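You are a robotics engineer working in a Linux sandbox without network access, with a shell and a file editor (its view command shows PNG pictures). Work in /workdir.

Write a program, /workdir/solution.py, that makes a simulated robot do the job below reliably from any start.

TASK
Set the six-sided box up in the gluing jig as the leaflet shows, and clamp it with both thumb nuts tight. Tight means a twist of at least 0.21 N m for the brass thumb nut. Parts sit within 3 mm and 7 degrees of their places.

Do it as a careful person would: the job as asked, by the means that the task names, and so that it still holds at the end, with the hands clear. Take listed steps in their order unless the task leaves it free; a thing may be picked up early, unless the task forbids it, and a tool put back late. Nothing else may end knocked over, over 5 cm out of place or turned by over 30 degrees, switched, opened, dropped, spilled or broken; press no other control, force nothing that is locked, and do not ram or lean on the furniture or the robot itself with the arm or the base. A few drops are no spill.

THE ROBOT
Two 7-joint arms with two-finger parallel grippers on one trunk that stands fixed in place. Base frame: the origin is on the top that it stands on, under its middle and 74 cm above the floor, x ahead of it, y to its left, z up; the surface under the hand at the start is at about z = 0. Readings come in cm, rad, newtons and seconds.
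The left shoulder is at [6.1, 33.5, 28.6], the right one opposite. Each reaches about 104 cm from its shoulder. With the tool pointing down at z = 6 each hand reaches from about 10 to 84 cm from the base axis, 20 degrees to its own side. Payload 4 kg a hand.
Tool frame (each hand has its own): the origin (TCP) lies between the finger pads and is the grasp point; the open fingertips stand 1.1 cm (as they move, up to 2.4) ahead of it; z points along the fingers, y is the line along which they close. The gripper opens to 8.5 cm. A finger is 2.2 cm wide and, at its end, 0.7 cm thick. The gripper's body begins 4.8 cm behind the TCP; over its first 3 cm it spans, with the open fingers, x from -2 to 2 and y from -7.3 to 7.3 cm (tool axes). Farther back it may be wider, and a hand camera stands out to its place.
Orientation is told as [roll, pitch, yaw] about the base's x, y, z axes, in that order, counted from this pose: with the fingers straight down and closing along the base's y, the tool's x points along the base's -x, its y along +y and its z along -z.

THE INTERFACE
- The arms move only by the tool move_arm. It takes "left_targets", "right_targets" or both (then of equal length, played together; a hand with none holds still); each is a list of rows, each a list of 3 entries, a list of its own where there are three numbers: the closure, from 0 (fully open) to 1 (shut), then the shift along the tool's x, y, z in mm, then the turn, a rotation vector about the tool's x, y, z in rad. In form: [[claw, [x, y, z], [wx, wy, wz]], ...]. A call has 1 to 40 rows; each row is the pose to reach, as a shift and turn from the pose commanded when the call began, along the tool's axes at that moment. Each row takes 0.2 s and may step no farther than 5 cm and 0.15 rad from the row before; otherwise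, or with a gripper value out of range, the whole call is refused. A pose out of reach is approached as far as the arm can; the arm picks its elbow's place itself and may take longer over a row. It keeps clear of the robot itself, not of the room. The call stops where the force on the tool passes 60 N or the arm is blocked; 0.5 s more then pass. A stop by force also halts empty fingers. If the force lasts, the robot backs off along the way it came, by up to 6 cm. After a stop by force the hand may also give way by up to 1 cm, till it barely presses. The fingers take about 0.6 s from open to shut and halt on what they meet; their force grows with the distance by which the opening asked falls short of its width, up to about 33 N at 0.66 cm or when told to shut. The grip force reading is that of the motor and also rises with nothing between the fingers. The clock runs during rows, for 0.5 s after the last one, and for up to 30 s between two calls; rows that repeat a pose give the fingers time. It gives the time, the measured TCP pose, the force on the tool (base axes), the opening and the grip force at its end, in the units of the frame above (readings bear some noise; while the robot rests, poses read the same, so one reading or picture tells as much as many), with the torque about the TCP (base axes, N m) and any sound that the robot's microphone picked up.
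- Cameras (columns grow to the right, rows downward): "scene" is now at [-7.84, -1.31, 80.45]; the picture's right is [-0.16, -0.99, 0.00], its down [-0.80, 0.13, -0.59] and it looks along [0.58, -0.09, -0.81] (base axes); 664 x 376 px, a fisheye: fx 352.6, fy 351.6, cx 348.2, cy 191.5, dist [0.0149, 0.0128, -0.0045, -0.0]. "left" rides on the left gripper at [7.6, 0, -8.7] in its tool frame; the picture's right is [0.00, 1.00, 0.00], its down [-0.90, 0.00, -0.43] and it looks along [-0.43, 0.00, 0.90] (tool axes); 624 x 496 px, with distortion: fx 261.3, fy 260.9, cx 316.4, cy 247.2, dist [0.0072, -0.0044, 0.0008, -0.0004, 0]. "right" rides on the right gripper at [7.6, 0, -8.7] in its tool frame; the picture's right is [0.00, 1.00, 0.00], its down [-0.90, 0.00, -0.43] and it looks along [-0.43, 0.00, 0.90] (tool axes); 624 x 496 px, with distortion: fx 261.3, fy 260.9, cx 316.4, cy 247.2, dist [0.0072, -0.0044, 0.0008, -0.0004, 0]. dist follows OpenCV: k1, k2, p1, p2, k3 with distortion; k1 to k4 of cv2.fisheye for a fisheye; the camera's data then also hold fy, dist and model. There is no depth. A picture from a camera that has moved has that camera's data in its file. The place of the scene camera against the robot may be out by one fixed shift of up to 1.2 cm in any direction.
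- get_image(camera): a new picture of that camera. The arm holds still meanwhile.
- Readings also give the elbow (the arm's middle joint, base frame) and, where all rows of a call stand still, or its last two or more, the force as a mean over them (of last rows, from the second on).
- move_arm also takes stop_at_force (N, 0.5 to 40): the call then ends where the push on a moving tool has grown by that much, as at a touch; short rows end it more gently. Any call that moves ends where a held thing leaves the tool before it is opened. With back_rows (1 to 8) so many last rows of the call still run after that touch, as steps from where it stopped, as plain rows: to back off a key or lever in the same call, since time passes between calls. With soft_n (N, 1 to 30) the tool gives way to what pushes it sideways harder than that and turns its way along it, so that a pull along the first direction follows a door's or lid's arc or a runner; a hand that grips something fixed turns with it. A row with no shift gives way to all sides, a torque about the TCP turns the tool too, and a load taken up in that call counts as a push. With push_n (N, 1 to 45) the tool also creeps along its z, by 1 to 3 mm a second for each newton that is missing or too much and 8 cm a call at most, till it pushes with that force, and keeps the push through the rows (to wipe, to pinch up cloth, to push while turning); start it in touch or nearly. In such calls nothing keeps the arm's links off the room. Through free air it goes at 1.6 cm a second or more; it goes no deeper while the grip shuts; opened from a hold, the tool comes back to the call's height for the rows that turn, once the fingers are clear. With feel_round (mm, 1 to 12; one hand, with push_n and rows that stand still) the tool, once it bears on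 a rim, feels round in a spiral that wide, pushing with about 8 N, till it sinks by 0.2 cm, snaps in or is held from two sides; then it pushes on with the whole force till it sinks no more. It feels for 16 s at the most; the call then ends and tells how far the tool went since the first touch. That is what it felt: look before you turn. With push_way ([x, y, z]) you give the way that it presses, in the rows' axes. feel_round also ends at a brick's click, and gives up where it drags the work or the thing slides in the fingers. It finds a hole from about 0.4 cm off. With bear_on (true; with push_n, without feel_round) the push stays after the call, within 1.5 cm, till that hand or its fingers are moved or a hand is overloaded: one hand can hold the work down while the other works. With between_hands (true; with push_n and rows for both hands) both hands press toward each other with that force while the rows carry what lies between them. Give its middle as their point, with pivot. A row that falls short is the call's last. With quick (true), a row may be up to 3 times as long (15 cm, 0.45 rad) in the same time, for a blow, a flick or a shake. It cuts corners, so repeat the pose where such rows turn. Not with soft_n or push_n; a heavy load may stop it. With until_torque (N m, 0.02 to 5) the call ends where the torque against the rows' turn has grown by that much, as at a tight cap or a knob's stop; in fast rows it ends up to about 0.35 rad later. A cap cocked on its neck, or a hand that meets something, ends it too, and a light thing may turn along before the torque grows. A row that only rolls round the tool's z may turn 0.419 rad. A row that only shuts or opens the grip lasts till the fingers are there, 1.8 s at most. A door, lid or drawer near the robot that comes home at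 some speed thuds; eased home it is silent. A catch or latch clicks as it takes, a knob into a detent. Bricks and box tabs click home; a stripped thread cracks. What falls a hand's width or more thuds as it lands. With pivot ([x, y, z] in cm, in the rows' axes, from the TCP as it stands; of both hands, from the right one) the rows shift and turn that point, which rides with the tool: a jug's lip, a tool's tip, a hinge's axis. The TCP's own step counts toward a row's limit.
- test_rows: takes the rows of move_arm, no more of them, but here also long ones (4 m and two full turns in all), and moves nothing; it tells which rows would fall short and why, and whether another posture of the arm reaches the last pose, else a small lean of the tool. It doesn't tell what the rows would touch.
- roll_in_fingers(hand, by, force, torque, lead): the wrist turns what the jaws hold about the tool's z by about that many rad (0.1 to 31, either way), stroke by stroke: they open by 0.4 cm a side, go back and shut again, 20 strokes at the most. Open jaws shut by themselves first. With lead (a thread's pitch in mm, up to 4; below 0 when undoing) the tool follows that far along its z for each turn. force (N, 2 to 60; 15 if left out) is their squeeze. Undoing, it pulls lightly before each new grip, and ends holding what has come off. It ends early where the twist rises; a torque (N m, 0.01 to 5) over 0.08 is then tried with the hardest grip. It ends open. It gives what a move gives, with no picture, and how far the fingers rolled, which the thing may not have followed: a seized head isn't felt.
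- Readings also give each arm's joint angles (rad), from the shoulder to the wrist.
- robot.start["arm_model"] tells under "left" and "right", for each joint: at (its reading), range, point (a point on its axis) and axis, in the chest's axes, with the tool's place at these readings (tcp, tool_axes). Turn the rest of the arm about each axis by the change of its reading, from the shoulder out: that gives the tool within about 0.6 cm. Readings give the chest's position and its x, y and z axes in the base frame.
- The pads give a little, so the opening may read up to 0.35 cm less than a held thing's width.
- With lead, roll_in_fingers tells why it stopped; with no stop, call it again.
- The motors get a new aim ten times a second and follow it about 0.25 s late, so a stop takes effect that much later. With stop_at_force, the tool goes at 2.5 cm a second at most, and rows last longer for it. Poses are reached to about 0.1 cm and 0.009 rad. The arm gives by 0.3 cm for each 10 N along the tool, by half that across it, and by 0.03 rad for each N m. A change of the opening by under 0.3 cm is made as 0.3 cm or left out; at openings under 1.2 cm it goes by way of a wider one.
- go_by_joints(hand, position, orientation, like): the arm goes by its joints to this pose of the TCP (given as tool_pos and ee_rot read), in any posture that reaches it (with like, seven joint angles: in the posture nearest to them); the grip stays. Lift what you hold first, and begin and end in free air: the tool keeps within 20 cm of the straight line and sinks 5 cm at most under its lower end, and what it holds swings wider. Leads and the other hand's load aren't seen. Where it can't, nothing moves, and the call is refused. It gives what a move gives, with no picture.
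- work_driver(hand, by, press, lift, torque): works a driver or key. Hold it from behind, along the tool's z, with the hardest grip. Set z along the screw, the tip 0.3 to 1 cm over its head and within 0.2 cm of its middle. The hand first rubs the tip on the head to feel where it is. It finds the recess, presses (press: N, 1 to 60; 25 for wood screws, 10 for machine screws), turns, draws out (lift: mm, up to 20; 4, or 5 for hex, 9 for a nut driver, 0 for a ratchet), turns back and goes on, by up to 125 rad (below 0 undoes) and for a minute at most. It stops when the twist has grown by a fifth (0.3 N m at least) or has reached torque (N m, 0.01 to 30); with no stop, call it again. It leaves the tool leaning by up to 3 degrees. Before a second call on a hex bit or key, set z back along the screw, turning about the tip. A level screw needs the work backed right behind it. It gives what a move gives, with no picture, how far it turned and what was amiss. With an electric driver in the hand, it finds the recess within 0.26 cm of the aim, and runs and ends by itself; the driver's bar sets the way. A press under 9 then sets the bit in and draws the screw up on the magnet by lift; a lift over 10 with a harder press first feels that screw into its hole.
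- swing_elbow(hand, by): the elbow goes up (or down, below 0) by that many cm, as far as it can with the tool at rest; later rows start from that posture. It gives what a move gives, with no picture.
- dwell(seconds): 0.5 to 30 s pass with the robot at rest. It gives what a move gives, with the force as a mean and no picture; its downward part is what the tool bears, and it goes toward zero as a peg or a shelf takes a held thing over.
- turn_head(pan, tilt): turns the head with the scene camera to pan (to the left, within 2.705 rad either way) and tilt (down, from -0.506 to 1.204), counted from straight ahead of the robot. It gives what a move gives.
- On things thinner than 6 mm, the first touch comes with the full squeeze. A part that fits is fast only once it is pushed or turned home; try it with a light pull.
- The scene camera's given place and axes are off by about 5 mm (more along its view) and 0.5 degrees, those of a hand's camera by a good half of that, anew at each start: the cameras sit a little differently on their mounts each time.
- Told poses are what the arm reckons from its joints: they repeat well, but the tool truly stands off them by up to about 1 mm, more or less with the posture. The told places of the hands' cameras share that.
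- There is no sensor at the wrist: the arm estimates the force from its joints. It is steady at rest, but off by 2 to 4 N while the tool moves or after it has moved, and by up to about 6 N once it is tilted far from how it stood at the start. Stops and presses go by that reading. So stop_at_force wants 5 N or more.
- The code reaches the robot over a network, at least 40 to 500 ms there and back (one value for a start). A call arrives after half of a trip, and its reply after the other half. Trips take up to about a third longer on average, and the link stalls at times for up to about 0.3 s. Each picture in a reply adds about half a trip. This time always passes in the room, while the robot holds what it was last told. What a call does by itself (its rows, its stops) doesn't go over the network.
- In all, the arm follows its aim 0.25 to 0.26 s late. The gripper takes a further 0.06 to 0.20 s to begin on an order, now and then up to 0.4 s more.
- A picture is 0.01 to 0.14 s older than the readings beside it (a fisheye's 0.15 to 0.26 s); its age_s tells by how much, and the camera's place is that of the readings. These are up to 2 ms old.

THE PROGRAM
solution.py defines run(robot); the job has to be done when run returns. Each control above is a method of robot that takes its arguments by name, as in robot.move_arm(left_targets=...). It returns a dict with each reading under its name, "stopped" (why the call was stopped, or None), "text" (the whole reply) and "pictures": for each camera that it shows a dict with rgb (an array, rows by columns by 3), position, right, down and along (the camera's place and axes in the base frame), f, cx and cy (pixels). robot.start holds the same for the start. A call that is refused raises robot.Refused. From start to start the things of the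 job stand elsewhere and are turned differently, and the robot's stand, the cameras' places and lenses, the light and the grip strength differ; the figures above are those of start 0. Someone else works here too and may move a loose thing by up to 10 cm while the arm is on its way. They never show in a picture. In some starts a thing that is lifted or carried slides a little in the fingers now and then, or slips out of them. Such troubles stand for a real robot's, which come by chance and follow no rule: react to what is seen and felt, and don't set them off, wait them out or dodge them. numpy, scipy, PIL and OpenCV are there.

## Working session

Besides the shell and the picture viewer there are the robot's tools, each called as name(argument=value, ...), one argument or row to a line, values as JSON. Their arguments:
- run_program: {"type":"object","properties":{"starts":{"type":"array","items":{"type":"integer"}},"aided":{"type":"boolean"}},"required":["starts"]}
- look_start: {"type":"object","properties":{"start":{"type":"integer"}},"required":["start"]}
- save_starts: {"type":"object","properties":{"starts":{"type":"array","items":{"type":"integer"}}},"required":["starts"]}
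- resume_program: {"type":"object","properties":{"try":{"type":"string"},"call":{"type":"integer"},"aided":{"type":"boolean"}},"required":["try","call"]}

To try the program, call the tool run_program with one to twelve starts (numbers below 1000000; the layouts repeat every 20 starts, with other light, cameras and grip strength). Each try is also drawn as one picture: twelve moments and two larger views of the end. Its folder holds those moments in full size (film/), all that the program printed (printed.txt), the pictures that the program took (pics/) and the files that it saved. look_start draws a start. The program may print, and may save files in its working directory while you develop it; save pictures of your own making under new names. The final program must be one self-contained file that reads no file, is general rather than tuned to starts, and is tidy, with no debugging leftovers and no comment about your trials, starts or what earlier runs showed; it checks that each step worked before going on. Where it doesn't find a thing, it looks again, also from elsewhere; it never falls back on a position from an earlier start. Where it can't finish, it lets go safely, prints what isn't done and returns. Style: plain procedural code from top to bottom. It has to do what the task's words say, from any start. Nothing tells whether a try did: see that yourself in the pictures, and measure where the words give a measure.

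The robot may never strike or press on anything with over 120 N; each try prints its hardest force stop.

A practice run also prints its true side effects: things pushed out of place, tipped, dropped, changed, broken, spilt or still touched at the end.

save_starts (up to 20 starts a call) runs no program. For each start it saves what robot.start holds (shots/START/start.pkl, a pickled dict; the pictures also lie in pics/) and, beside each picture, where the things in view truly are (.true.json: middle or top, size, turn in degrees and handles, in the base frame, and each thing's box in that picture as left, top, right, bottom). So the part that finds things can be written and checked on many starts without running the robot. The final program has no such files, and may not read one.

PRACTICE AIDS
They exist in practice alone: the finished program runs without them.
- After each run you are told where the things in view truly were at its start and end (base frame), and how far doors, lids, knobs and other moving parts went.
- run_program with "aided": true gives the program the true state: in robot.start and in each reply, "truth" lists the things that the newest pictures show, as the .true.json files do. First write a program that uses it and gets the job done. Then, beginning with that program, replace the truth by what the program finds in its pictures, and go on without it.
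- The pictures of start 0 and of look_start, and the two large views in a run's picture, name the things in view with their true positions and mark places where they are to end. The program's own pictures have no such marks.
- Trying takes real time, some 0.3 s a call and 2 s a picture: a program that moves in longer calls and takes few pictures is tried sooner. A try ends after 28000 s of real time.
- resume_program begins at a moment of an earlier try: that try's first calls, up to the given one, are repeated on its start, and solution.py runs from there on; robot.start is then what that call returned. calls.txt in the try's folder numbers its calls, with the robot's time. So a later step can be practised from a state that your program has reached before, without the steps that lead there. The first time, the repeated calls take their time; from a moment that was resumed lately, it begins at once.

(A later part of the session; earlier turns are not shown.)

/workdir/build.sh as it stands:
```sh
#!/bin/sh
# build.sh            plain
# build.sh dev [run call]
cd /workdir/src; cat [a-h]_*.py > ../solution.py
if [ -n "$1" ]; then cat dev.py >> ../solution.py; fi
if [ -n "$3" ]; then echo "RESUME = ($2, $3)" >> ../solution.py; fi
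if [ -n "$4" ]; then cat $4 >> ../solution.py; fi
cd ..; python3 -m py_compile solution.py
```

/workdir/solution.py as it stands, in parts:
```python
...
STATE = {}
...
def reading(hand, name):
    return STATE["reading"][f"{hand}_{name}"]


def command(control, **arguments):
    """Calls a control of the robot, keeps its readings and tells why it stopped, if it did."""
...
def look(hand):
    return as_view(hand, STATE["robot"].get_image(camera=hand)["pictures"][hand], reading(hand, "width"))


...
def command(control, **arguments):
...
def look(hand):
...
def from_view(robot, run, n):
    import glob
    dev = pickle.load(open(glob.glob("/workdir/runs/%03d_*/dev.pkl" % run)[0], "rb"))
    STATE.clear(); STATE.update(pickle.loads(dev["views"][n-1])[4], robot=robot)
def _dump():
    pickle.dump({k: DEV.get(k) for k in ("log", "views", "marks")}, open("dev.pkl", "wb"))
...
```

```bash
cd /workdir; cat src/e_move.py src/f_job.py
```

```text
# ---------------------------------------------------------------- picking up and setting down

def grip_at(point, heading, lean, depth, width):
    """A way to hold a part: the tool's pose in the part's frame, with the point that deep between the fingertips."""
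    return {"tool": tool_at(*point, heading, lean) @ frame(z=depth - fingertip(width)), "width": width,
            "cost": abs(lean) / 20}


def low_grip(x, heading, lean, width, foot):
    """A grip whose lowest finger corner stands at a given height."""
    return grip_at((x, 0, foot + 1.1 * abs(np.sin(np.radians(lean)))), heading, lean, 0, width)


LEANS = (0, 10, -10, 20, -20, 30, -30, 40, -40)
GRIPS = {
    "wall": [dict(grip_at((x, 0, 3.7), heading, lean, 0.8, 0.3), cost=abs(lean) / 20 + abs(x) / 3)
             for x in (0, -1.4, 1.4) for heading in (0, 180) for lean in LEANS[:7]],
    "block": [grip_at((-0.45, 0, 4.5), heading, lean, 0.9, 2.6) for heading in (0, 180) for lean in LEANS],
    "board": [dict(one, tool=frame(0, 0, 0.15, roll=-90) @ one["tool"])
              for one in (grip_at((0, 0, 5.3), heading, 0, 1.8, 0.3) for heading in (0, 180))],
    "pad": [low_grip(0, heading, lean, 3.55, 1.2) for heading in range(0, 360, 30) for lean in LEANS[:5]],
    "bar": [dict(low_grip(x, heading, lean, 2.6, 0.25), cost=abs(lean) / 15 + abs(x) / 1.5)
            for x in (0, -1.5, 1.5, -3, 3) for heading in (0, 180) for lean in LEANS[:7]],
    "nut": [low_grip(0, heading, 0, 2.95, 0.35) for heading in range(0, 360, 30)],
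}
SYMMETRIES = {
    "wall": [frame(), frame(yaw=180)],
    "block": [frame()],
    "board": [frame(yaw=yaw) @ side for yaw in range(0, 360, 60) for side in (frame(), frame(z=0.3, roll=180))],
    "pad": [frame(yaw=yaw) for yaw in range(0, 360, 60)],
    "bar": [frame(), frame(yaw=180)],
    "nut": [frame(yaw=yaw) for yaw in range(0, 360, 30)],
}
SPARE = 1.4         # how much wider than a part the fingers open around it
HOVER = 7.0         # how high over its grip the hand takes its last look


def reach_cost(hand, pose, width, boxes):
    """What speaks against coming straight down to a pose, or None where it can't be done."""
    low, high = posture(hand, pose), posture(hand, raised(pose, HOVER))
    if low is None or high is None or np.abs(low - high).max() > 0.7:
        return None
    least = min(clearance(hand, raised(pose, lift), width + SPARE, boxes, low if lift == 0 else None)
                for lift in (0, 1.5, 3, 5, HOVER))
    if least < 0.1:
        return None
    return 6 * max(0, 0.9 - least) + 3 * max(0, abs(low[6]) - 2.3) + 0.05 * abs(low[6] - joints(hand)[6])


def plan(kind, parts, goals, grips):
    """The best part to take, the grip to take it with and the goal to bring it to, or None."""
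    hand, best, arrivals = HAND[kind], None, {}
    for grip in sorted(grips, key=lambda one: one["cost"]):
        if best and grip["cost"] > best["cost"]:
            break
        for part in parts:
            pose = part @ grip["tool"]
            if pose[2, 2] > -0.6 or abs(pose[2, 1]) > 0.3:
                continue
            cost = reach_cost(hand, pose, grip["width"], obstacles(without=part))
            if cost is None:
                continue
            for number, (goal, extra) in enumerate(goals):
                key = id(grip), number
                if key not in arrivals:
                    at = goal @ grip["tool"]
                    arrivals[key] = None if at[2, 2] > -0.6 else reach_cost(hand, at, grip["width"], obstacles())
                if arrivals[key] is not None:
                    total = grip["cost"] + cost + arrivals[key] + extra
                    if best is None or total < best["cost"]:
                        best = {"cost": total, "part": part, "grip": grip, "goal": goal}
    return best


def forget(kind, part):
    STATE["loose"][kind] = [one for one in STATE["loose"][kind] if one is not part]


def look_again(view, kind, part):
    """The pose of a loose part in a close picture, or None if it is no longer about there."""
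    scores = scan(view, thinned(EDGES[kind]), part, shifts := grid(span(0.5, 0.1), span(0.5, 0.1)))
    guesses = [part] + [frame(*shifts[k]) @ part for k in np.argsort(-scores)[:12:3]]
    pose, support, _ = max((fit([view], EDGES[kind], guess, ON_BENCH, obstacles(without=part), TINT[kind])
                            for guess in guesses), key=lambda one: one[1])
    return pose if support > 0.55 else None


def pick(kind, part, grip):
    """Looks at a part from close by, grips it and lifts it. Tells whether it is in the hand."""
    hand = HAND[kind]
    if not travel(hand, raised(part @ grip["tool"], HOVER)):
        forget(kind, part)
        return False
    view = look(hand)
    found = look_again(view, kind, part)
    forget(kind, part)
    if found is None:
        take_stock(view, [kind], (middle_of(kind, part), 14))
        return False
    pose = found @ grip["tool"]
    set_opening(hand, grip["width"] + SPARE)
    if slide(hand, raised(pose, HOVER - 2)) or slide(hand, pose, 0.5, stop_at_force=10):
        slide(hand, raised(pose, HOVER))
        return False
    width = set_opening(hand, 0)
    if not -0.3 < width - grip["width"] < 0.2 or width < 0.1:
        set_opening(hand, grip["width"] + SPARE)
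        slide(hand, raised(pose, HOVER))
        return False
    offset = (inv(pose) @ tool(hand))[:3, 3] * [1, 0, 1]
    STATE[hand]["load"] = {"kind": kind, "width": width, "grip": frame(*-offset) @ inv(grip["tool"])}
    slide(hand, raised(pose, 2), 0.7)
    slide(hand, raised(pose, HOVER))
    return still_held(hand)


def watch_pose():
    """Where the right camera sees, face on, what the left hand holds up over the jig."""
    return sighting("right", (0, 0, 15), 32, (90, 100, 110), -30, 38)


def measure_grip(hand, view):
    """Finds how the part now sits in the fingers, where it may have slid. Tells whether it was found."""
    load = STATE[hand]["load"]
    edges, at = EDGES[load["kind"]], tool_of(view) if view["hand"] == hand else tool(hand)
    pivot, expected = at @ frame(z=1.5), at @ load["grip"]
    edge_on = load["width"] < 1 and view["hand"] == hand
    slack = 0.3, 0.05 if view["hand"] == hand else 0, 0.3, 0, 3, 6 if load["kind"] == "pad" else 0
    if edge_on:
        slack = 0.1, 0.05, 0.03, 0, 0.3, 0
    cover = [] if view["hand"] == hand else placed(at, swollen(fingers(0.3), 0.15))
    pose, support, _ = fit([view], edges, expected, slack, cover, TINT[load["kind"]], pivot)
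    if support < 0.75 and not edge_on:
        shifts = grid(span(1.2, 0.1), [0], span(1.6, 0.1)) @ at[:3, :3].T
        guesses = []
        for tilt in span(24, 2):
            tilted = pivot @ frame(pitch=tilt) @ inv(pivot) @ expected
            scores = scan(view, thinned(edges), tilted, shifts)
            guesses.append((scores.max(), frame(*shifts[scores.argmax()]) @ tilted))
        for _, guess in sorted(guesses, key=lambda one: -one[0])[:3]:
            other, better, _ = fit([view], edges, guess, slack, cover, TINT[load["kind"]], pivot)
            if better > support + 0.03:
                pose, support = other, better
    if support < 0.5:
        return False
    load["grip"] = inv(at) @ pose
    return True


def jig_in(view):
    """Where a close picture shows the jig, which takes up the arm's small errors in this posture."""
    load = STATE[view["hand"]]["load"]
    cover = obstacles() + placed(tool_of(view) @ load["grip"], BOXES[load["kind"]])
    pose, support, _ = fit([view], JIG_EDGES, np.eye(4), (0.1, 0.1, 0, 0, 0, 0.2), cover, reaches=(3, 2, 1.5))
    return pose if support > 0.5 else np.eye(4)


def holding(hand, part):
    """The tool's pose that brings the held part to a pose."""
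    return part @ inv(STATE[hand]["load"]["grip"])


def short_of(hand, goal):
    """How far the held part stands above its goal."""
    return tool(hand)[2, 3] - holding(hand, goal)[2, 3]


def let_go(hand, rise=HOVER):
    load, STATE[hand]["load"] = STATE[hand]["load"], None
    set_opening(hand, load["width"] + SPARE)
    slide(hand, raised(aim(hand), rise))


def feel_for_seat(hand, goal, breadth):
    """Presses the held part lightly on the rim that stopped it and rubs it round till it sinks. Tells whether it did."""
    level, pressed = tool(hand)[2, 3], raised(aim(hand), -0.2)
    slide(hand, pressed, 0.1)
    level = min(level, tool(hand)[2, 3] + 0.04)
    for half_turn in range(8):
        turns = np.linspace(half_turn, half_turn + 1, 5 + half_turn)[1:] - 0.5
        reach = 0.06 + 0.04 * turns
        offsets = np.c_[reach * np.sin(np.pi * turns), breadth * reach * np.cos(np.pi * turns)] @ goal[:2, :2].T
        if play(hand, [frame(*offset) @ pressed for offset in offsets]):
            return False
        if tool(hand)[2, 3] < level - 0.13:
            slide(hand, frame(*(tool(hand) - aim(hand))[:2, 3]) @ aim(hand))
            return True
    slide(hand, raised(pressed, 0.2))
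    return False


def lower_into(hand, goal, outward, entry, breadth):
    """Brings the held part down beside its seat, in to the entry and then home. Tells whether it got there."""
    above = holding(hand, raised(goal, entry + 0.3))
    beside = frame(*0.45 * outward) @ above
    if slide(hand, raised(beside, 1.2), 1.0, stop_at_force=10) or \
            play(hand, line(aim(hand), beside, 0.4) + line(beside, above, 0.15), stop_at_force=10):
        return False
    for _ in range(4):
        here, depth = aim(hand), aim(hand)[2, 3] - holding(hand, goal)[2, 3] + 0.12
        first = raised(here, -min(depth, 0.55))
        play(hand, line(here, first, 0.08) + line(first, raised(here, -depth), 0.16), stop_at_force=7)
        if not still_held(hand):
            return False
        if short_of(hand, goal) < 0.22:
            return True
        if not feel_for_seat(hand, goal, breadth):
            return False
    return False


# ---------------------------------------------------------------- the leaflet's steps

# How far above its seat a part begins to enter it.
ENTRY = {"wall": 1.4, "block": 3.4, "pad": 0.7, "bar": 2.3, "nut": 1.0}
BOARD_SIDE, BOARD_SLOPE = 30, 52


def show_to_watcher(goal):
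    """Holds the left hand's thin part up over the jig and measures its grip with the right camera."""
    heading = np.degrees(np.arctan2(*holding("left", goal)[1::-1, 0]))
    upright = STATE["left"]["load"]["upright"]
    for turn in sorted((0, 180), key=lambda one: -np.cos(np.radians(heading - one))):
        pose = frame(yaw=turn) @ tool_at(0, 0, 0, 180, upright[0])
        pose = raised(pose, 13 - corners(placed(pose @ STATE["left"]["load"]["grip"],
                                                BOXES[STATE["left"]["load"]["kind"]]))[:, 2].min())
        if travel("left", pose):
            return measure_grip("left", look("right"))
    return False


def lean_of(pose):
    return np.degrees(np.arcsin(pose[2, 0]))


def check_seat(view, kind, seat):
    """The part's pose if the picture shows it in its seat, else None."""
    pose, support, _ = fit([view], EDGES[kind], seat, (0.2, 0.2, 0.15, 2, 2, 4), obstacles(), TINT[kind])
    off = norm(middle_of(kind, pose) - middle_of(kind, seat)), gap(pose, seat)[1]
    return pose if support > 0.5 and off[0] < 0.27 and off[1] < 6 else None


def set_part(kind, number):
    """One try at bringing a loose part to a seat. Tells whether it sits there."""
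    hand, seat = HAND[kind], SEATS[kind][number]
    move = plan(kind, STATE["loose"][kind], [(seat @ turn, 0) for turn in SYMMETRIES[kind]], GRIPS[kind])
    if move is None or not pick(kind, move["part"], move["grip"]):
        return False
    goal = move["goal"]
    STATE[hand]["load"]["upright"] = (lean_of(tool(hand)),)
    outward = seat[:3, 3] * [1, 1, 0] / norm(seat[:2, 3]) if kind in ("wall", "block") else np.zeros(3)
    over = frame(*0.45 * outward) @ raised(goal, HOVER if kind in ("wall", "block") else 5)
    if not travel(hand, holding(hand, over)):
        return False
    view = look(hand)
    if not measure_grip(hand, view):
        return False
    if not lower_into(hand, jig_in(view) @ goal, outward, ENTRY[kind], 0.3 if kind == "wall" else 1):
        return False
    if kind == "nut":
        screw_down(hand)
    let_go(hand)
    set_opening(hand, 8.5)
    found = check_seat(look(hand), kind, goal)
    if found is not None:
        STATE["seated"][kind][number] = found
    return found is not None


def screw_down(hand):
    look(hand)
    for _ in range(2):
        command("roll_in_fingers", hand=hand, by=12, force=15, torque=0.3, lead=1.25)
        print(STATE["reading"]["text"])
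        look(hand)
        STATE[hand].update(aim=None, astray=True)


def board_leaning(slope, foot):
    """The board's pose as it leans at a slope on the far wall, with its foot that far from the jig's middle."""
    return frame(yaw=BOARD_SIDE) @ frame(-foot, 0, WALL_TOP, pitch=-slope) @ frame(5.3, yaw=90)


def lay_board():
    """Stands the board on the far wall and lowers it like a lid on the lower finger."""
    hand, start = "left", board_leaning(BOARD_SLOPE, 5.05)
    move = plan("board", STATE["loose"]["board"], [(start @ turn, 0) for turn in SYMMETRIES["board"]], GRIPS["board"])
    if move is None or not pick("board", move["part"], move["grip"]):
        return False
    goal = move["goal"]
    STATE[hand]["load"]["upright"] = (0,)
    if not show_to_watcher(goal) or not travel(hand, holding(hand, raised(goal, 6))):
        return False
    slide(hand, holding(hand, raised(goal, 1.5)), 1)
    slide(hand, holding(hand, raised(goal, 0.03)), 0.2, stop_at_force=7)
    if short_of(hand, goal) > 0.3:
        return False
    look("right")
    STATE[hand]["load"], opening = None, 2.4
    set_opening(hand, opening)
    look("right")
    side, pose = frame(yaw=BOARD_SIDE), aim(hand)
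    lower = -np.sign(pose[2, 1])
    poses = []
    for share in np.linspace(0, 1, 36)[1:]:
        slope = np.radians(np.interp(share, [0, 1], [BOARD_SLOPE - 6, 4.5]))
        edge = moved(side, (10.6 * np.cos(slope) - np.interp(share, [0, 1], [5.1, 5.33]), 0, WALL_TOP + 10.6 * np.sin(slope)))
        rest = np.array([0, lower * opening / 2, fingertip(opening) - np.interp(share, [0, 1], [1.7, 0.3])])
        poses.append(frame(*edge - moved(pose, rest)) @ pose)
    play(hand, line(pose, poses[0], 0.3) + poses[:18], stop_at_force=10)
    look("right")
    play(hand, poses[18:], stop_at_force=10)
    look("right")
    slide(hand, frame(*moved(side, (1.5, 0, 0))) @ aim(hand), 0.2)
    slide(hand, raised(aim(hand), HOVER))
    set_opening(hand, 8.5)
    travel(hand, sighting(hand, (0, 0, 6), 20, (120, 150, 180, 90), 0))
    found = check_seat(look(hand), "board", SEATS["board"][0])
    if found is not None:
        STATE["seated"]["board"][0] = found
    return found is not None


def set_up():
    """Finds the jig and calibrates both cameras on it. Tells whether that worked."""
    for hand in OTHER:
        pose = tool_at(32, 36 if hand == "left" else -36, 33, 180)
        jump(hand, pose, posture(hand, pose))
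    jig = find_jig("left")
    if jig is None:
        return False
    for hand in OTHER:
        STATE[hand]["jig"] = jig
    STATE["jig_known"] = True
    return calibrate("left") and park("left") and calibrate("right")


def do_step(kind):
    hand = HAND[kind]
    kinds = [one for one in SEATS if HAND[one] == hand and len(STATE["seated"][one]) < len(SEATS[one])]
    for number in range(len(SEATS[kind])):
        if number in STATE["seated"][kind]:
            continue
        if not STATE["loose"][kind]:
            survey(hand, kinds)
        if kind == "board":
            if gap(tool("right"), watch_pose())[0] > 1:
                park("left")
                set_opening("right", 8.5)
                travel("right", watch_pose())
        else:
            park(OTHER[hand])
        if not (lay_board() if kind == "board" else set_part(kind, number)):
            if STATE[hand]["load"]:
                return False
            survey(hand, kinds)
            if not set_part(kind, number):
                return False
    return True


def run(robot):
    begin(robot)
    if not set_up():
        print("Not done: the jig was not found.")
        return
    for kind in SEATS:
        if not do_step(kind):
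            print("Not done:", kind)
            return
    park("right")
```

```bash
cd /workdir; cat src/dev.py; cat dv.py lg.py t2.py ed.py; nproc; free -g; ls
```

```text
# ---- dev only
import pickle, time, os
np.set_printoptions(precision=2, suppress=True, linewidth=200)
DEV = {"calls": 0, "log": [], "npic": 0, "t0": time.process_time(), "truth": {}}
def _p6(T):
    e = Rotation.from_matrix(T[:3, :3]).as_euler("xyz", degrees=True)
    return "(%.2f %.2f %.2f | %.1f %.1f %.1f)" % (*T[:3, 3], *e)
def _say(*a):
    print("[%d %.0fs]" % (DEV["calls"], STATE["reading"]["time"]), *a)
def _snap():
    return {k: v for k, v in STATE.items() if k != "robot"}
def _wrap(name, show):
    inner = globals()[name]
    def outer(*a, **k):
        out = inner(*a, **k)
        text = show(out, *a, **k)
        if text: _say(name, text)
        return out
    globals()[name] = outer
def _truth(r):
    for t in r.get("truth") or []:
        pass
    if r.get("truth"): DEV["truth"] = r["truth"]
_command = command
def command(control, **arguments):
    out = _command(control, **arguments)
    if not (out or "").startswith("refused"): DEV["calls"] += 1
    r = STATE["reading"]
    h = arguments.get("hand") or ("left" if "left_targets" in arguments else "right")
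    DEV["log"].append((DEV["calls"], control, {k: v for k, v in arguments.items() if "targets" not in k}, r["time"], h, _p6(tool(h)), r[h + "_force"], r[h + "_width"], np.round(r[h + "_joint angles"], 2).tolist(), out))
    extra = [l for l in r["text"].split("\n") if l != out and not l.startswith(("time", "left_", "right_", "chest", "head", "left joints", "right joints", "truth"))]
    if out or extra or control == "go_by_joints": _say(control, h, _p6(tool(h)), r[h + "_force"], r[h + "_width"], (out or "")[:70], extra or "")
    return out
def look(hand):
    r = STATE["robot"].get_image(camera=hand)
    DEV["calls"] += 1; DEV["npic"] += 1
    _truth(r)
    v = as_view(hand, r["pictures"][hand], reading(hand, "width"))
    v["n"] = DEV["npic"]
    pic = {k: x for k, x in r["pictures"][hand].items() if k != "rgb"}
    DEV.setdefault("views", []).append(pickle.dumps((v["n"], hand, pic, reading(hand, "width"), _snap(), r.get("truth"))))
    return v
_fit = fit
def fit(views, edges, pose, *a, **k):
    out = _fit(views, edges, pose, *a, **k)
    DEV["last"] = (views[0].get("n"), out[1], out[0], pose)
    return out
def _last(): return "pic %s support %.2f at %s" % (DEV["last"][0], DEV["last"][1], _p6(DEV["last"][2]))
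_wrap("find_jig", lambda o, h: _last())
_wrap("calibrate", lambda o, h: "%s %s %s jig %s mount %s" % (h, o, _last(), _p6(STATE[h]["jig"]), _p6(STATE[h]["mount_error"])))
_wrap("spot", lambda o, v, kind, *a: "pic %s %s %s" % (v.get("n"), kind, " ".join("%.2f%s" % (s, _p6(p)) for s, p in o)) if o else "")
_wrap("plan", lambda o, kind, *a: "%s cost %.1f part %s grip %s" % (kind, o["cost"], _p6(o["part"]), _p6(o["grip"]["tool"] @ DOWN)) if o else kind + " NONE")
_wrap("look_again", lambda o, v, kind, part: "%s %s moved %.2f %.1f" % (kind, _last(), *gap(part, DEV["last"][2])))
_wrap("pick", lambda o, kind, *a: "%s %s width %.2f" % (kind, o, reading(HAND[kind], "width")))
_wrap("travel", lambda o, h, p: "" if o else "FAILED %s to %s" % (h, _p6(p)))
_wrap("lower_into", lambda o, h, goal, *a: "%s off %s force %s" % (o, _p6(inv(goal) @ tool(h) @ STATE[h]["load"]["grip"]), reading(h, "force")))
_wrap("check_seat", lambda o, v, kind, seat: "%s %s %s off %s" % (kind, o is not None, _last(), _p6(inv(seat) @ DEV["last"][2])))
_wrap("feel_for_seat", lambda o, h, goal, *a: "%s off %s force %s" % (o, _p6(inv(goal) @ tool(h) @ STATE[h]["load"]["grip"]), reading(h, "force")))
_measure = measure_grip
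def measure_grip(hand, view):
    before = STATE[hand]["load"]["grip"]
    out = _measure(hand, view)
    _say("measure_grip", out, "pic", view.get("n"), "support %.2f" % DEV["last"][1], "change in part frame", _p6(inv(before) @ STATE[hand]["load"]["grip"]))
    return out
_wrap("jig_in", lambda o, v: _last())
def _marked(name):
    inner = globals()[name]
    def outer(*a):
        DEV.setdefault("marks", {})[DEV["calls"]] = pickle.dumps(_snap())
        _say("MARK", name, *[x for x in a if isinstance(x, (str, int))])
        return inner(*a)
    globals()[name] = outer
for _n in ("set_part", "lay_board", "do_step", "screw_down"): _marked(_n)
RESUME = None
def _resume(robot):
    import glob
    marks = pickle.load(open(glob.glob("/workdir/runs/%03d_*/dev.pkl" % RESUME[0])[0], "rb"))["marks"]
    STATE.clear(); STATE.update(pickle.loads(marks[RESUME[1]]), robot=robot)
    DEV["calls"] = RESUME[1]
_run = run
def run(robot):
    global begin, set_up
    if RESUME:
        begin, set_up = _resume, lambda: True
    try:
        _run(robot)
    finally:
        _say("cpu %.0f" % (time.process_time() - DEV["t0"]))
        pickle.dump({k: DEV.get(k) for k in ("log", "views", "marks")}, open("dev.pkl", "wb"))
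def from_view(robot, run, n):
    import glob
    dev = pickle.load(open(glob.glob("/workdir/runs/%03d_*/dev.pkl" % run)[0], "rb"))
    STATE.clear(); STATE.update(pickle.loads(dev["views"][n-1])[4], robot=robot)
def _dump():
    pickle.dump({k: DEV.get(k) for k in ("log", "views", "marks")}, open("dev.pkl", "wb"))
import pickle, glob, sys, os, json
import numpy as np, cv2
from PIL import Image
import importlib.util
src = "".join(open(f).read() for f in sorted(glob.glob("/workdir/src/[a-h]_*.py")))
open("/tmp/plain.py","w").write(src)
sys.path.insert(0,"/tmp")
import plain as S
from plain import *
np.set_printoptions(precision=2, suppress=True, linewidth=200)
def p6(T):
    e = Rotation.from_matrix(T[:3, :3]).as_euler("xyz", degrees=True)
    return "(%.2f %.2f %.2f | %.1f %.1f %.1f)" % (*T[:3, 3], *e)
def P(x,y,z,r,p,w): return frame(x,y,z,w,p,r)
_cache={}
def rundir(run):
    return sorted(glob.glob("/workdir/runs/%03d_*"%run))[0] if isinstance(run,int) else run
def load(run):
    if run not in _cache:
        d=rundir(run)
        dev=pickle.load(open(d+"/dev.pkl","rb"))
        pics=[f for f in sorted(glob.glob(d+"/pics/*.png"), key=lambda f:int(os.path.basename(f).split("_")[0])) if not os.path.basename(f).startswith("000")]
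        _cache[run]=(dev,pics)
    return _cache[run]
def getview(run,n):
    dev,pics=load(run)
    k,hand,pic,w,snap,truth=pickle.loads(dev["views"][n-1])
    STATE.clear(); STATE.update(snap)
    off=len(pics)-len(dev["views"])
    pic=dict(pic); pic["rgb"]=np.array(Image.open(pics[n-1+max(off,0)]).convert("RGB"))
    v=as_view(hand,pic,w); v["n"]=n; v["rgb"]=pic["rgb"]; v["truth"]=truth
    return v
def draw(v,items,scale=3,crop=None,pad=40,raw=False):
    """items: (edges or kind, pose, colour)"""
    im=cv2.resize(v["rgb"],None,fx=scale,fy=scale,interpolation=cv2.INTER_CUBIC)
    allp=[]
    for e,pose,c in items:
        e=EDGES[e] if isinstance(e,str) else e
        rows=turned(inv(eye(v))@pose,e)
        px,ac,shown=in_sight(v,rows[:,:3],rows); shown&=~hidden(np.zeros(3),rows[:,:3],v["fingers"])
        allp.append(px)
        if not raw:
            for p in px[shown]:
                cv2.circle(im,(int((p[0]+.5)*scale),int((p[1]+.5)*scale)),1,c,-1)
    if crop is None and allp:
        a=np.vstack(allp); lo=np.maximum(a.min(0)-pad,0); hi=np.minimum(a.max(0)+pad,v["rgb"].shape[1::-1])
        crop=(*lo,*hi)
    if crop is not None and crop!="all":
        x0,y0,x1,y1=[int(c*scale) for c in crop]; im=im[y0:y1,x0:x1]
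    im=np.ascontiguousarray(im)
    cv2.putText(im,str(v["n"]),(4,16),0,0.6,(255,255,0),2)
    return im
def sheet(ims,cols=3,name="/workdir/v/a.png"):
    h=max(i.shape[0] for i in ims); w=max(i.shape[1] for i in ims)
    rows=(len(ims)+cols-1)//cols
    out=np.zeros((rows*h,min(cols,len(ims))*w,3),np.uint8)
    for k,i in enumerate(ims):
        out[k//cols*h:k//cols*h+i.shape[0],k%cols*w:k%cols*w+i.shape[1]]=i
    Image.fromarray(out).save(name)
G,R,B=(0,255,0),(255,0,255),(0,200,255)
import sys
from dv import *
dev,_=load(int(sys.argv[1]) if sys.argv[1].isdigit() else sys.argv[1])
a,b=int(sys.argv[2]),int(sys.argv[3])
for l in dev["log"]:
    if a<=l[0]<=b: print(l[0],l[1][:8],{k:v for k,v in l[2].items() if k not in("position","orientation","like","hand")} or "","%.0f"%l[3],l[4][0],l[5],l[6],l[7],l[8],(l[9] or "")[:50])
import pickle,time,types,sys,json,glob
from solution import *
np.set_printoptions(precision=2,suppress=True,linewidth=150)
def p6(T):
    e = Rotation.from_matrix(T[:3, :3]).as_euler("xyz", degrees=True)
    return "(%.1f %.1f %.0f)" % (*T[:2, 3], e[2])
NAME={'small wall board':'wall','red corner block':'block','six-sided bottom board':'board','pressing pad':'pad','green clamp bar':'bar','brass thumb nut':'nut'}
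def truth(s):
    seen={}
    for f in glob.glob(f'shots/{s}/pics/*.true.json'):
        for t in json.load(open(f))['things']: seen[(t['name'],tuple(t['centre']))]=t
    b=[t for t in seen.values() if t['name'].startswith('six')][0]['centre']; J=frame(b[0]+4,b[1]-33.5)
    L={k:[] for k in SEATS}
    for t in seen.values():
        k=NAME.get(t['name'])
        if not k: continue
        T=inv(J)@frame(*t['centre'][:2],yaw=t['yaw'])
        L[k].append(T@{'wall':frame(z=.6),'block':frame(.52),'pad':frame(yaw=30),'board':frame(z=5.9,yaw=90,roll=90)@frame(z=-.15)}.get(k,frame()))
    return J,L
if __name__=='__main__':
  for s in map(int,sys.argv[1:]):
    d=pickle.load(open(f'shots/{s}/start.pkl','rb')); begin(types.SimpleNamespace(start=d))
    J,L=truth(s)
    for h in ('left','right'):
        v=as_view(h,d['pictures'][h],8.5); STATE[h]['bench_colour']=bench_colour(v)
        core = np.vstack([(0, 0, 2.6), np.c_[hexagon(3.5), np.full(6, 2.6)]]); t=time.time()
        c=candidates(v,JIG_EDGES,'wood',core,[(frame(), range(-90, 90, 3), ((10, 70), (-40, 40)))])
        if c:
            jig,sup,_=fit([v],JIG_EDGES,c[0][1],(0.5, 0.5, 0.4, 0.4, 0.4, 3)); print(s,h,STATE[h]['bench_colour'],'jig',p6(inv(J)@jig),round(c[0][0],2),round(sup,2),round(time.time()-t,1))
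        STATE[h]['jig']=J
        for k in SEATS:
            if HAND[k]!=h: continue
            t=time.time(); o=spot(v,k,STANDS[k]); txt=''
            for sup,p in o:
                e=min([(gap(p,q@sy)[0]+gap(p,q@sy)[1]/30,q@sy) for q in L[k] for sy in SYMMETRIES[k]] or [(99,p)],key=lambda a:a[0])
                txt+=' %.2f'%sup+('' if e[0]<1.2 else '!'+p6(p))
            print('    ',k,len(o),txt,'t=%.1f'%(time.time()-t))
def sub(path, old, new, cnt=1):
    s=open("/workdir/src/"+path).read()
    assert old in s, (path, old)
    open("/workdir/src/"+path,"w").write(s.replace(old,new,cnt))
2
               total        used        free      shared  buff/cache   available
Mem:               3           0           3           0           0           3
Swap:              0           0           0
__pycache__
build.sh
dv.py
ed.py
exp1.py
jigfit.npy
lg.py
lib0.py
lib1.py
m1.py
m2.py
m3.py
m4.py
m5.py
m6.py
m7.py
ml.npy
mont.py
pics
runs
shapefit.py
shots
showtruth.py
solution.py
src
start0
t1.py
t2.py
v
vis0.py
x.py
```

```bash
cd /workdir; cat exp1.py; ls runs; tail -20 runs/011*/calls.txt; tail -40 runs/011*/printed.txt | cut -c1-300
```

```text
def run(robot):
    from_view(robot, 10, 17)
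    STATE["reading"] = robot.start
    h = "right"
    look("left")
    for k in range(4):
        command("roll_in_fingers", hand=h, by=12, force=15, torque=0.3, lead=1.25)
        print(STATE["reading"]["text"])
        look(h)
    _dump()
002_start0
003_start0
004_start0
005_start0
006_start0
007_start0
008_start0
009_start0
010_start0
011_start0
441 959.5 s move_arm
442 960.8 s move_arm
443 963.6 s move_arm
444 965.1 s move_arm
445 966.6 s move_arm
446 968.0 s move_arm
447 971.4 s move_arm
448 971.5 s get_image
449 973.6 s move_arm
450 975.1 s move_arm
451 977.8 s move_arm
452 977.9 s get_image
453 1027.7 s roll_in_fingers
454 1027.8 s get_image
455 1087.9 s roll_in_fingers
456 1088.1 s get_image
457 1138.1 s roll_in_fingers
458 1138.2 s get_image
459 1163.3 s roll_in_fingers
460 1163.5 s get_image
right_tool_pos: [37.14, -15.78, 12.87]
right_ee_rot: [-0.028, 0.01, 0.134]
right_force: [2.5, 4.1, -1.7]
right_mean force: [1.95, 3.85, -2.0]
right_ft_torque: [-0.73, 0.28, 0.02]
right_width: 4.19
right_finger_force: 0.0
right_joint angles: [1.267, 0.552, 1.054, 2.073, -0.593, 0.883, -2.878]
right_elbow: [13.58, -11.8, 64.1]
chest position: [-0.02, -0.02, 28.59]
chest axes: [[1.0, 0.0, 0.0], [0.0, 1.0, 0.0], [0.0, 0.0, 1.0]]
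head pan, tilt: [-0.159, 0.937]
fingers rolled: 12.008
strokes: 5
[8 1163s] roll_in_fingers right (-0.02 -9.74 12.88 | 179.0 -0.7 -33.9) [0.8, 3.5, -1.7] 4.19 the twist at the wrist rose to the torque asked for ['fingers rolled: 1.449', 'strokes: 3', 'stopped: the twist at the wrist rose to the torque asked for']
time: 1163.3
left_tool_pos: [32.01, 35.99, 33.01]
left_ee_rot: [-0.003, 0.003, -3.138]
left_force: [1.8, 0.4, 0.2]
left_mean force: [1.84, 0.5, 0.15]
left_ft_torque: [-0.05, 0.35, -0.12]
left_width: 8.51
left_finger_force: 0.0
left_joint angles: [0.126, -0.12, 0.209, 1.894, 0.03, 1.361, 0.073]
left_elbow: [1.19, 34.2, 70.41]
right_tool_pos: [37.01, -15.75, 12.85]
right_ee_rot: [0.018, 0.012, 2.548]
right_force: [0.8, 3.5, -1.7]
right_mean force: [0.7, 3.44, -1.71]
right_ft_torque: [-0.55, 0.08, -0.11]
right_width: 4.19
right_finger_force: 0.1
right_joint angles: [0.967, 0.41, 0.586, 2.077, -0.3, 0.749, -0.787]
right_elbow: [16.29, -19.32, 67.0]
chest position: [-0.02, -0.02, 28.59]
chest axes: [[1.0, 0.0, 0.0], [0.0, 1.0, 0.0], [0.0, 0.0, 1.0]]
head pan, tilt: [-0.159, 0.937]
fingers rolled: 1.449
strokes: 3
stopped: the twist at the wrist rose to the torque asked for
```

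View /workdir/start0/pics/000_scene.png

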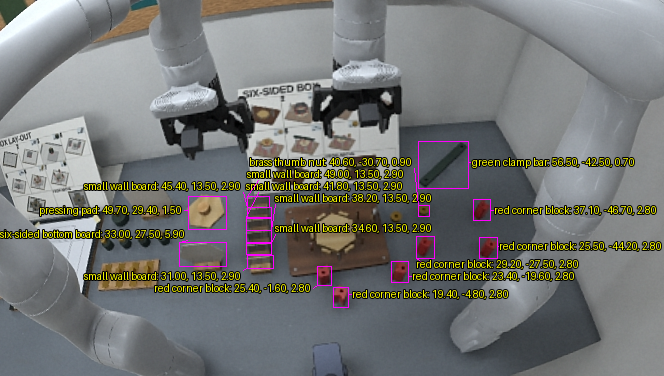

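```bash
cd /workdir; cat > exp1.py <<'E'
def run(robot):
    from_view(robot, 10, 17)
    STATE["reading"] = robot.start
    h = "right"
    for tq in (0.3, 0.4, 0.4, 0.5, 0.6, 0.8):
        print("torque", tq)
        command("roll_in_fingers", hand=h, by=3, force=15, torque=tq, lead=1.25)
        print(reading(h, "ft_torque"), reading(h, "joint angles"))
    look(h)
    _dump()
E
./build.sh dev; cat exp1.py >> solution.py
```

```text
(no output)
```

resume_program(
  try="011_start0",
  call=460,
)

```text
start 0: the program ran to its end; ended at 1264 s after 7 calls; force stops 0; side effects: none; picture: runs/012_start0/film.png
truly, at the start (base frame, cm): small wall board middle [31.0, 13.5, 2.9], turned -90.0 degrees; small wall board middle [34.6, 13.5, 2.9], turned -90.0 degrees; small wall board middle [38.2, 13.5, 2.9], turned -90.0 degrees; small wall board middle [41.8, 13.5, 2.9], turned -90.0 degrees; small wall board middle [45.4, 13.5, 2.9], turned -90.0 degrees; small wall board middle [49.0, 13.5, 2.9], turned -90.0 degrees; red corner block middle [19.4, -4.8, 2.8], turned -33.0 degrees; red corner block middle [37.1, -46.7, 2.8], turned 114.0 degrees; red corner block middle [29.2, -27.5, 2.8], turned 129.0 degrees; red corner block middle [25.4, -1.6, 2.8], turned -174.0 degrees; red corner block middle [25.5, -44.2, 2.8], turned 141.0 degrees; red corner block middle [23.4, -19.6, 2.8], turned -117.0 degrees; six-sided bottom board middle [33.0, 27.5, 5.9], turned -180.0 degrees; pressing pad middle [49.7, 29.4, 1.5], turned 166.0 degrees; green clamp bar middle [56.5, -42.5, 0.7], turned -54.0 degrees; brass thumb nut middle [40.6, -30.7, 0.9], turned 72.0 degrees
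truly, at the end (base frame, cm): small wall board middle [41.4, -3.4, 3.4], turned -60.0 degrees; small wall board middle [37.0, -0.8, 3.4], turned -180.0 degrees; small wall board middle [32.5, -3.4, 3.4], turned -120.0 degrees; small wall board middle [37.0, -11.2, 3.4], turned 0.0 degrees; small wall board middle [32.5, -8.6, 3.4], turned -61.0 degrees; red corner block middle [43.9, -6.0, 4.0], turned 0.0 degrees; red corner block middle [33.5, 0.0, 4.0], turned 121.0 degrees; red corner block middle [30.1, -6.0, 4.0], turned -180.0 degrees; red corner block middle [40.4, 0.0, 4.0], turned 60.0 degrees; red corner block middle [33.5, -12.0, 4.0], turned -119.0 degrees; red corner block middle [40.5, -12.0, 4.0], turned -60.0 degrees; six-sided bottom board middle [37.0, -6.0, 5.8], turned 29.0 degrees; pressing pad middle [37.1, -6.1, 7.4], turned 150.0 degrees; green clamp bar middle [37.0, -6.1, 9.6], turned 90.0 degrees; brass thumb nut middle [37.0, -15.8, 11.1], turned 113.0 degrees; brass thumb nut middle [39.7, -22.7, 0.9], turned -175.0 degrees
torque 0.3
[1 1175s] roll_in_fingers right (-0.03 -9.74 12.87 | 179.6 -0.6 -37.5) [1.7, 1.5, -0.9] 4.19 the twist at the wrist rose to the torque asked for ['fingers rolled: 0.017', 'strokes: 2', 'stopped: the twist at the wrist rose to the torque asked for']
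[-0.26, 0.11, -0.07] [0.965, 0.407, 0.592, 2.086, -0.314, 0.74, -0.834]
torque 0.4
[2 1187s] roll_in_fingers right (-0.03 -9.75 12.86 | 179.8 -0.5 -38.5) [1.8, 1.3, -2.0] 4.16 the twist at the wrist rose to the torque asked for ['fingers rolled: 0.017', 'strokes: 2', 'stopped: the twist at the wrist rose to the torque asked for']
[-0.22, 0.12, 0.11] [0.958, 0.403, 0.586, 2.087, -0.316, 0.737, -0.846]
torque 0.4
[3 1198s] roll_in_fingers right (-0.03 -9.75 12.84 | -180.0 -0.4 -41.7) [0.3, 2.9, -0.3] 4.19 the twist at the wrist rose to the torque asked for ['fingers rolled: 0.017', 'strokes: 2', 'stopped: the twist at the wrist rose to the torque asked for']
[-0.41, -0.01, 0.07] [0.96, 0.403, 0.59, 2.089, -0.323, 0.735, -0.895]
torque 0.5
[4 1210s] roll_in_fingers right (-0.03 -9.76 12.80 | -180.0 -0.4 -43.2) [2.9, 2.1, -1.8] 4.19 the twist at the wrist rose to the torque asked for ['fingers rolled: 0.017', 'strokes: 2', 'stopped: the twist at the wrist rose to the torque asked for']
[-0.34, 0.35, -0.01] [0.958, 0.405, 0.588, 2.091, -0.321, 0.733, -0.922]
torque 0.6
[5 1245s] roll_in_fingers right (-0.03 -9.74 12.80 | -179.8 -0.4 -101.9) [2.9, 1.0, -0.9] 4.24  ['fingers rolled: 3.002', 'strokes: 5']
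[-0.22, 0.34, -0.04] [1.162, 0.475, 0.885, 2.093, -0.503, 0.799, -1.749]
torque 0.8
[6 1264s] roll_in_fingers right (0.02 -9.88 12.82 | -179.5 -0.1 -153.5) [1.3, 1.2, -2.0] 4.35  ['fingers rolled: 3.002', 'strokes: 3']
[-0.27, 0.15, -0.01] [1.286, 0.559, 1.1, 2.098, -0.646, 0.88, -2.489]
```

```bash
cd /workdir; ls runs/012_start0 runs/012_start0/* | head -50; grep -il "turned" runs/01[12]*/* 2>/dev/null
```

```text
runs/012_start0/calls.txt
runs/012_start0/dev.pkl
runs/012_start0/film.png
runs/012_start0/printed.txt
runs/012_start0/solution.py

runs/012_start0:
calls.txt
dev.pkl
film
film.png
pics
printed.txt
solution.py

runs/012_start0/film:
00_975s.png
01_975s.png
02_1028s.png
03_1028s.png
04_1088s.png
05_1088s.png
06_1163s.png
07_1163s.png
08_1245s.png
09_1245s.png
10_1264s.png
11_1264s.png

runs/012_start0/pics:
521_right.json
521_right.png
529_right.json
529_right.png
runs/011_start0/solution.py
runs/012_start0/solution.py
```

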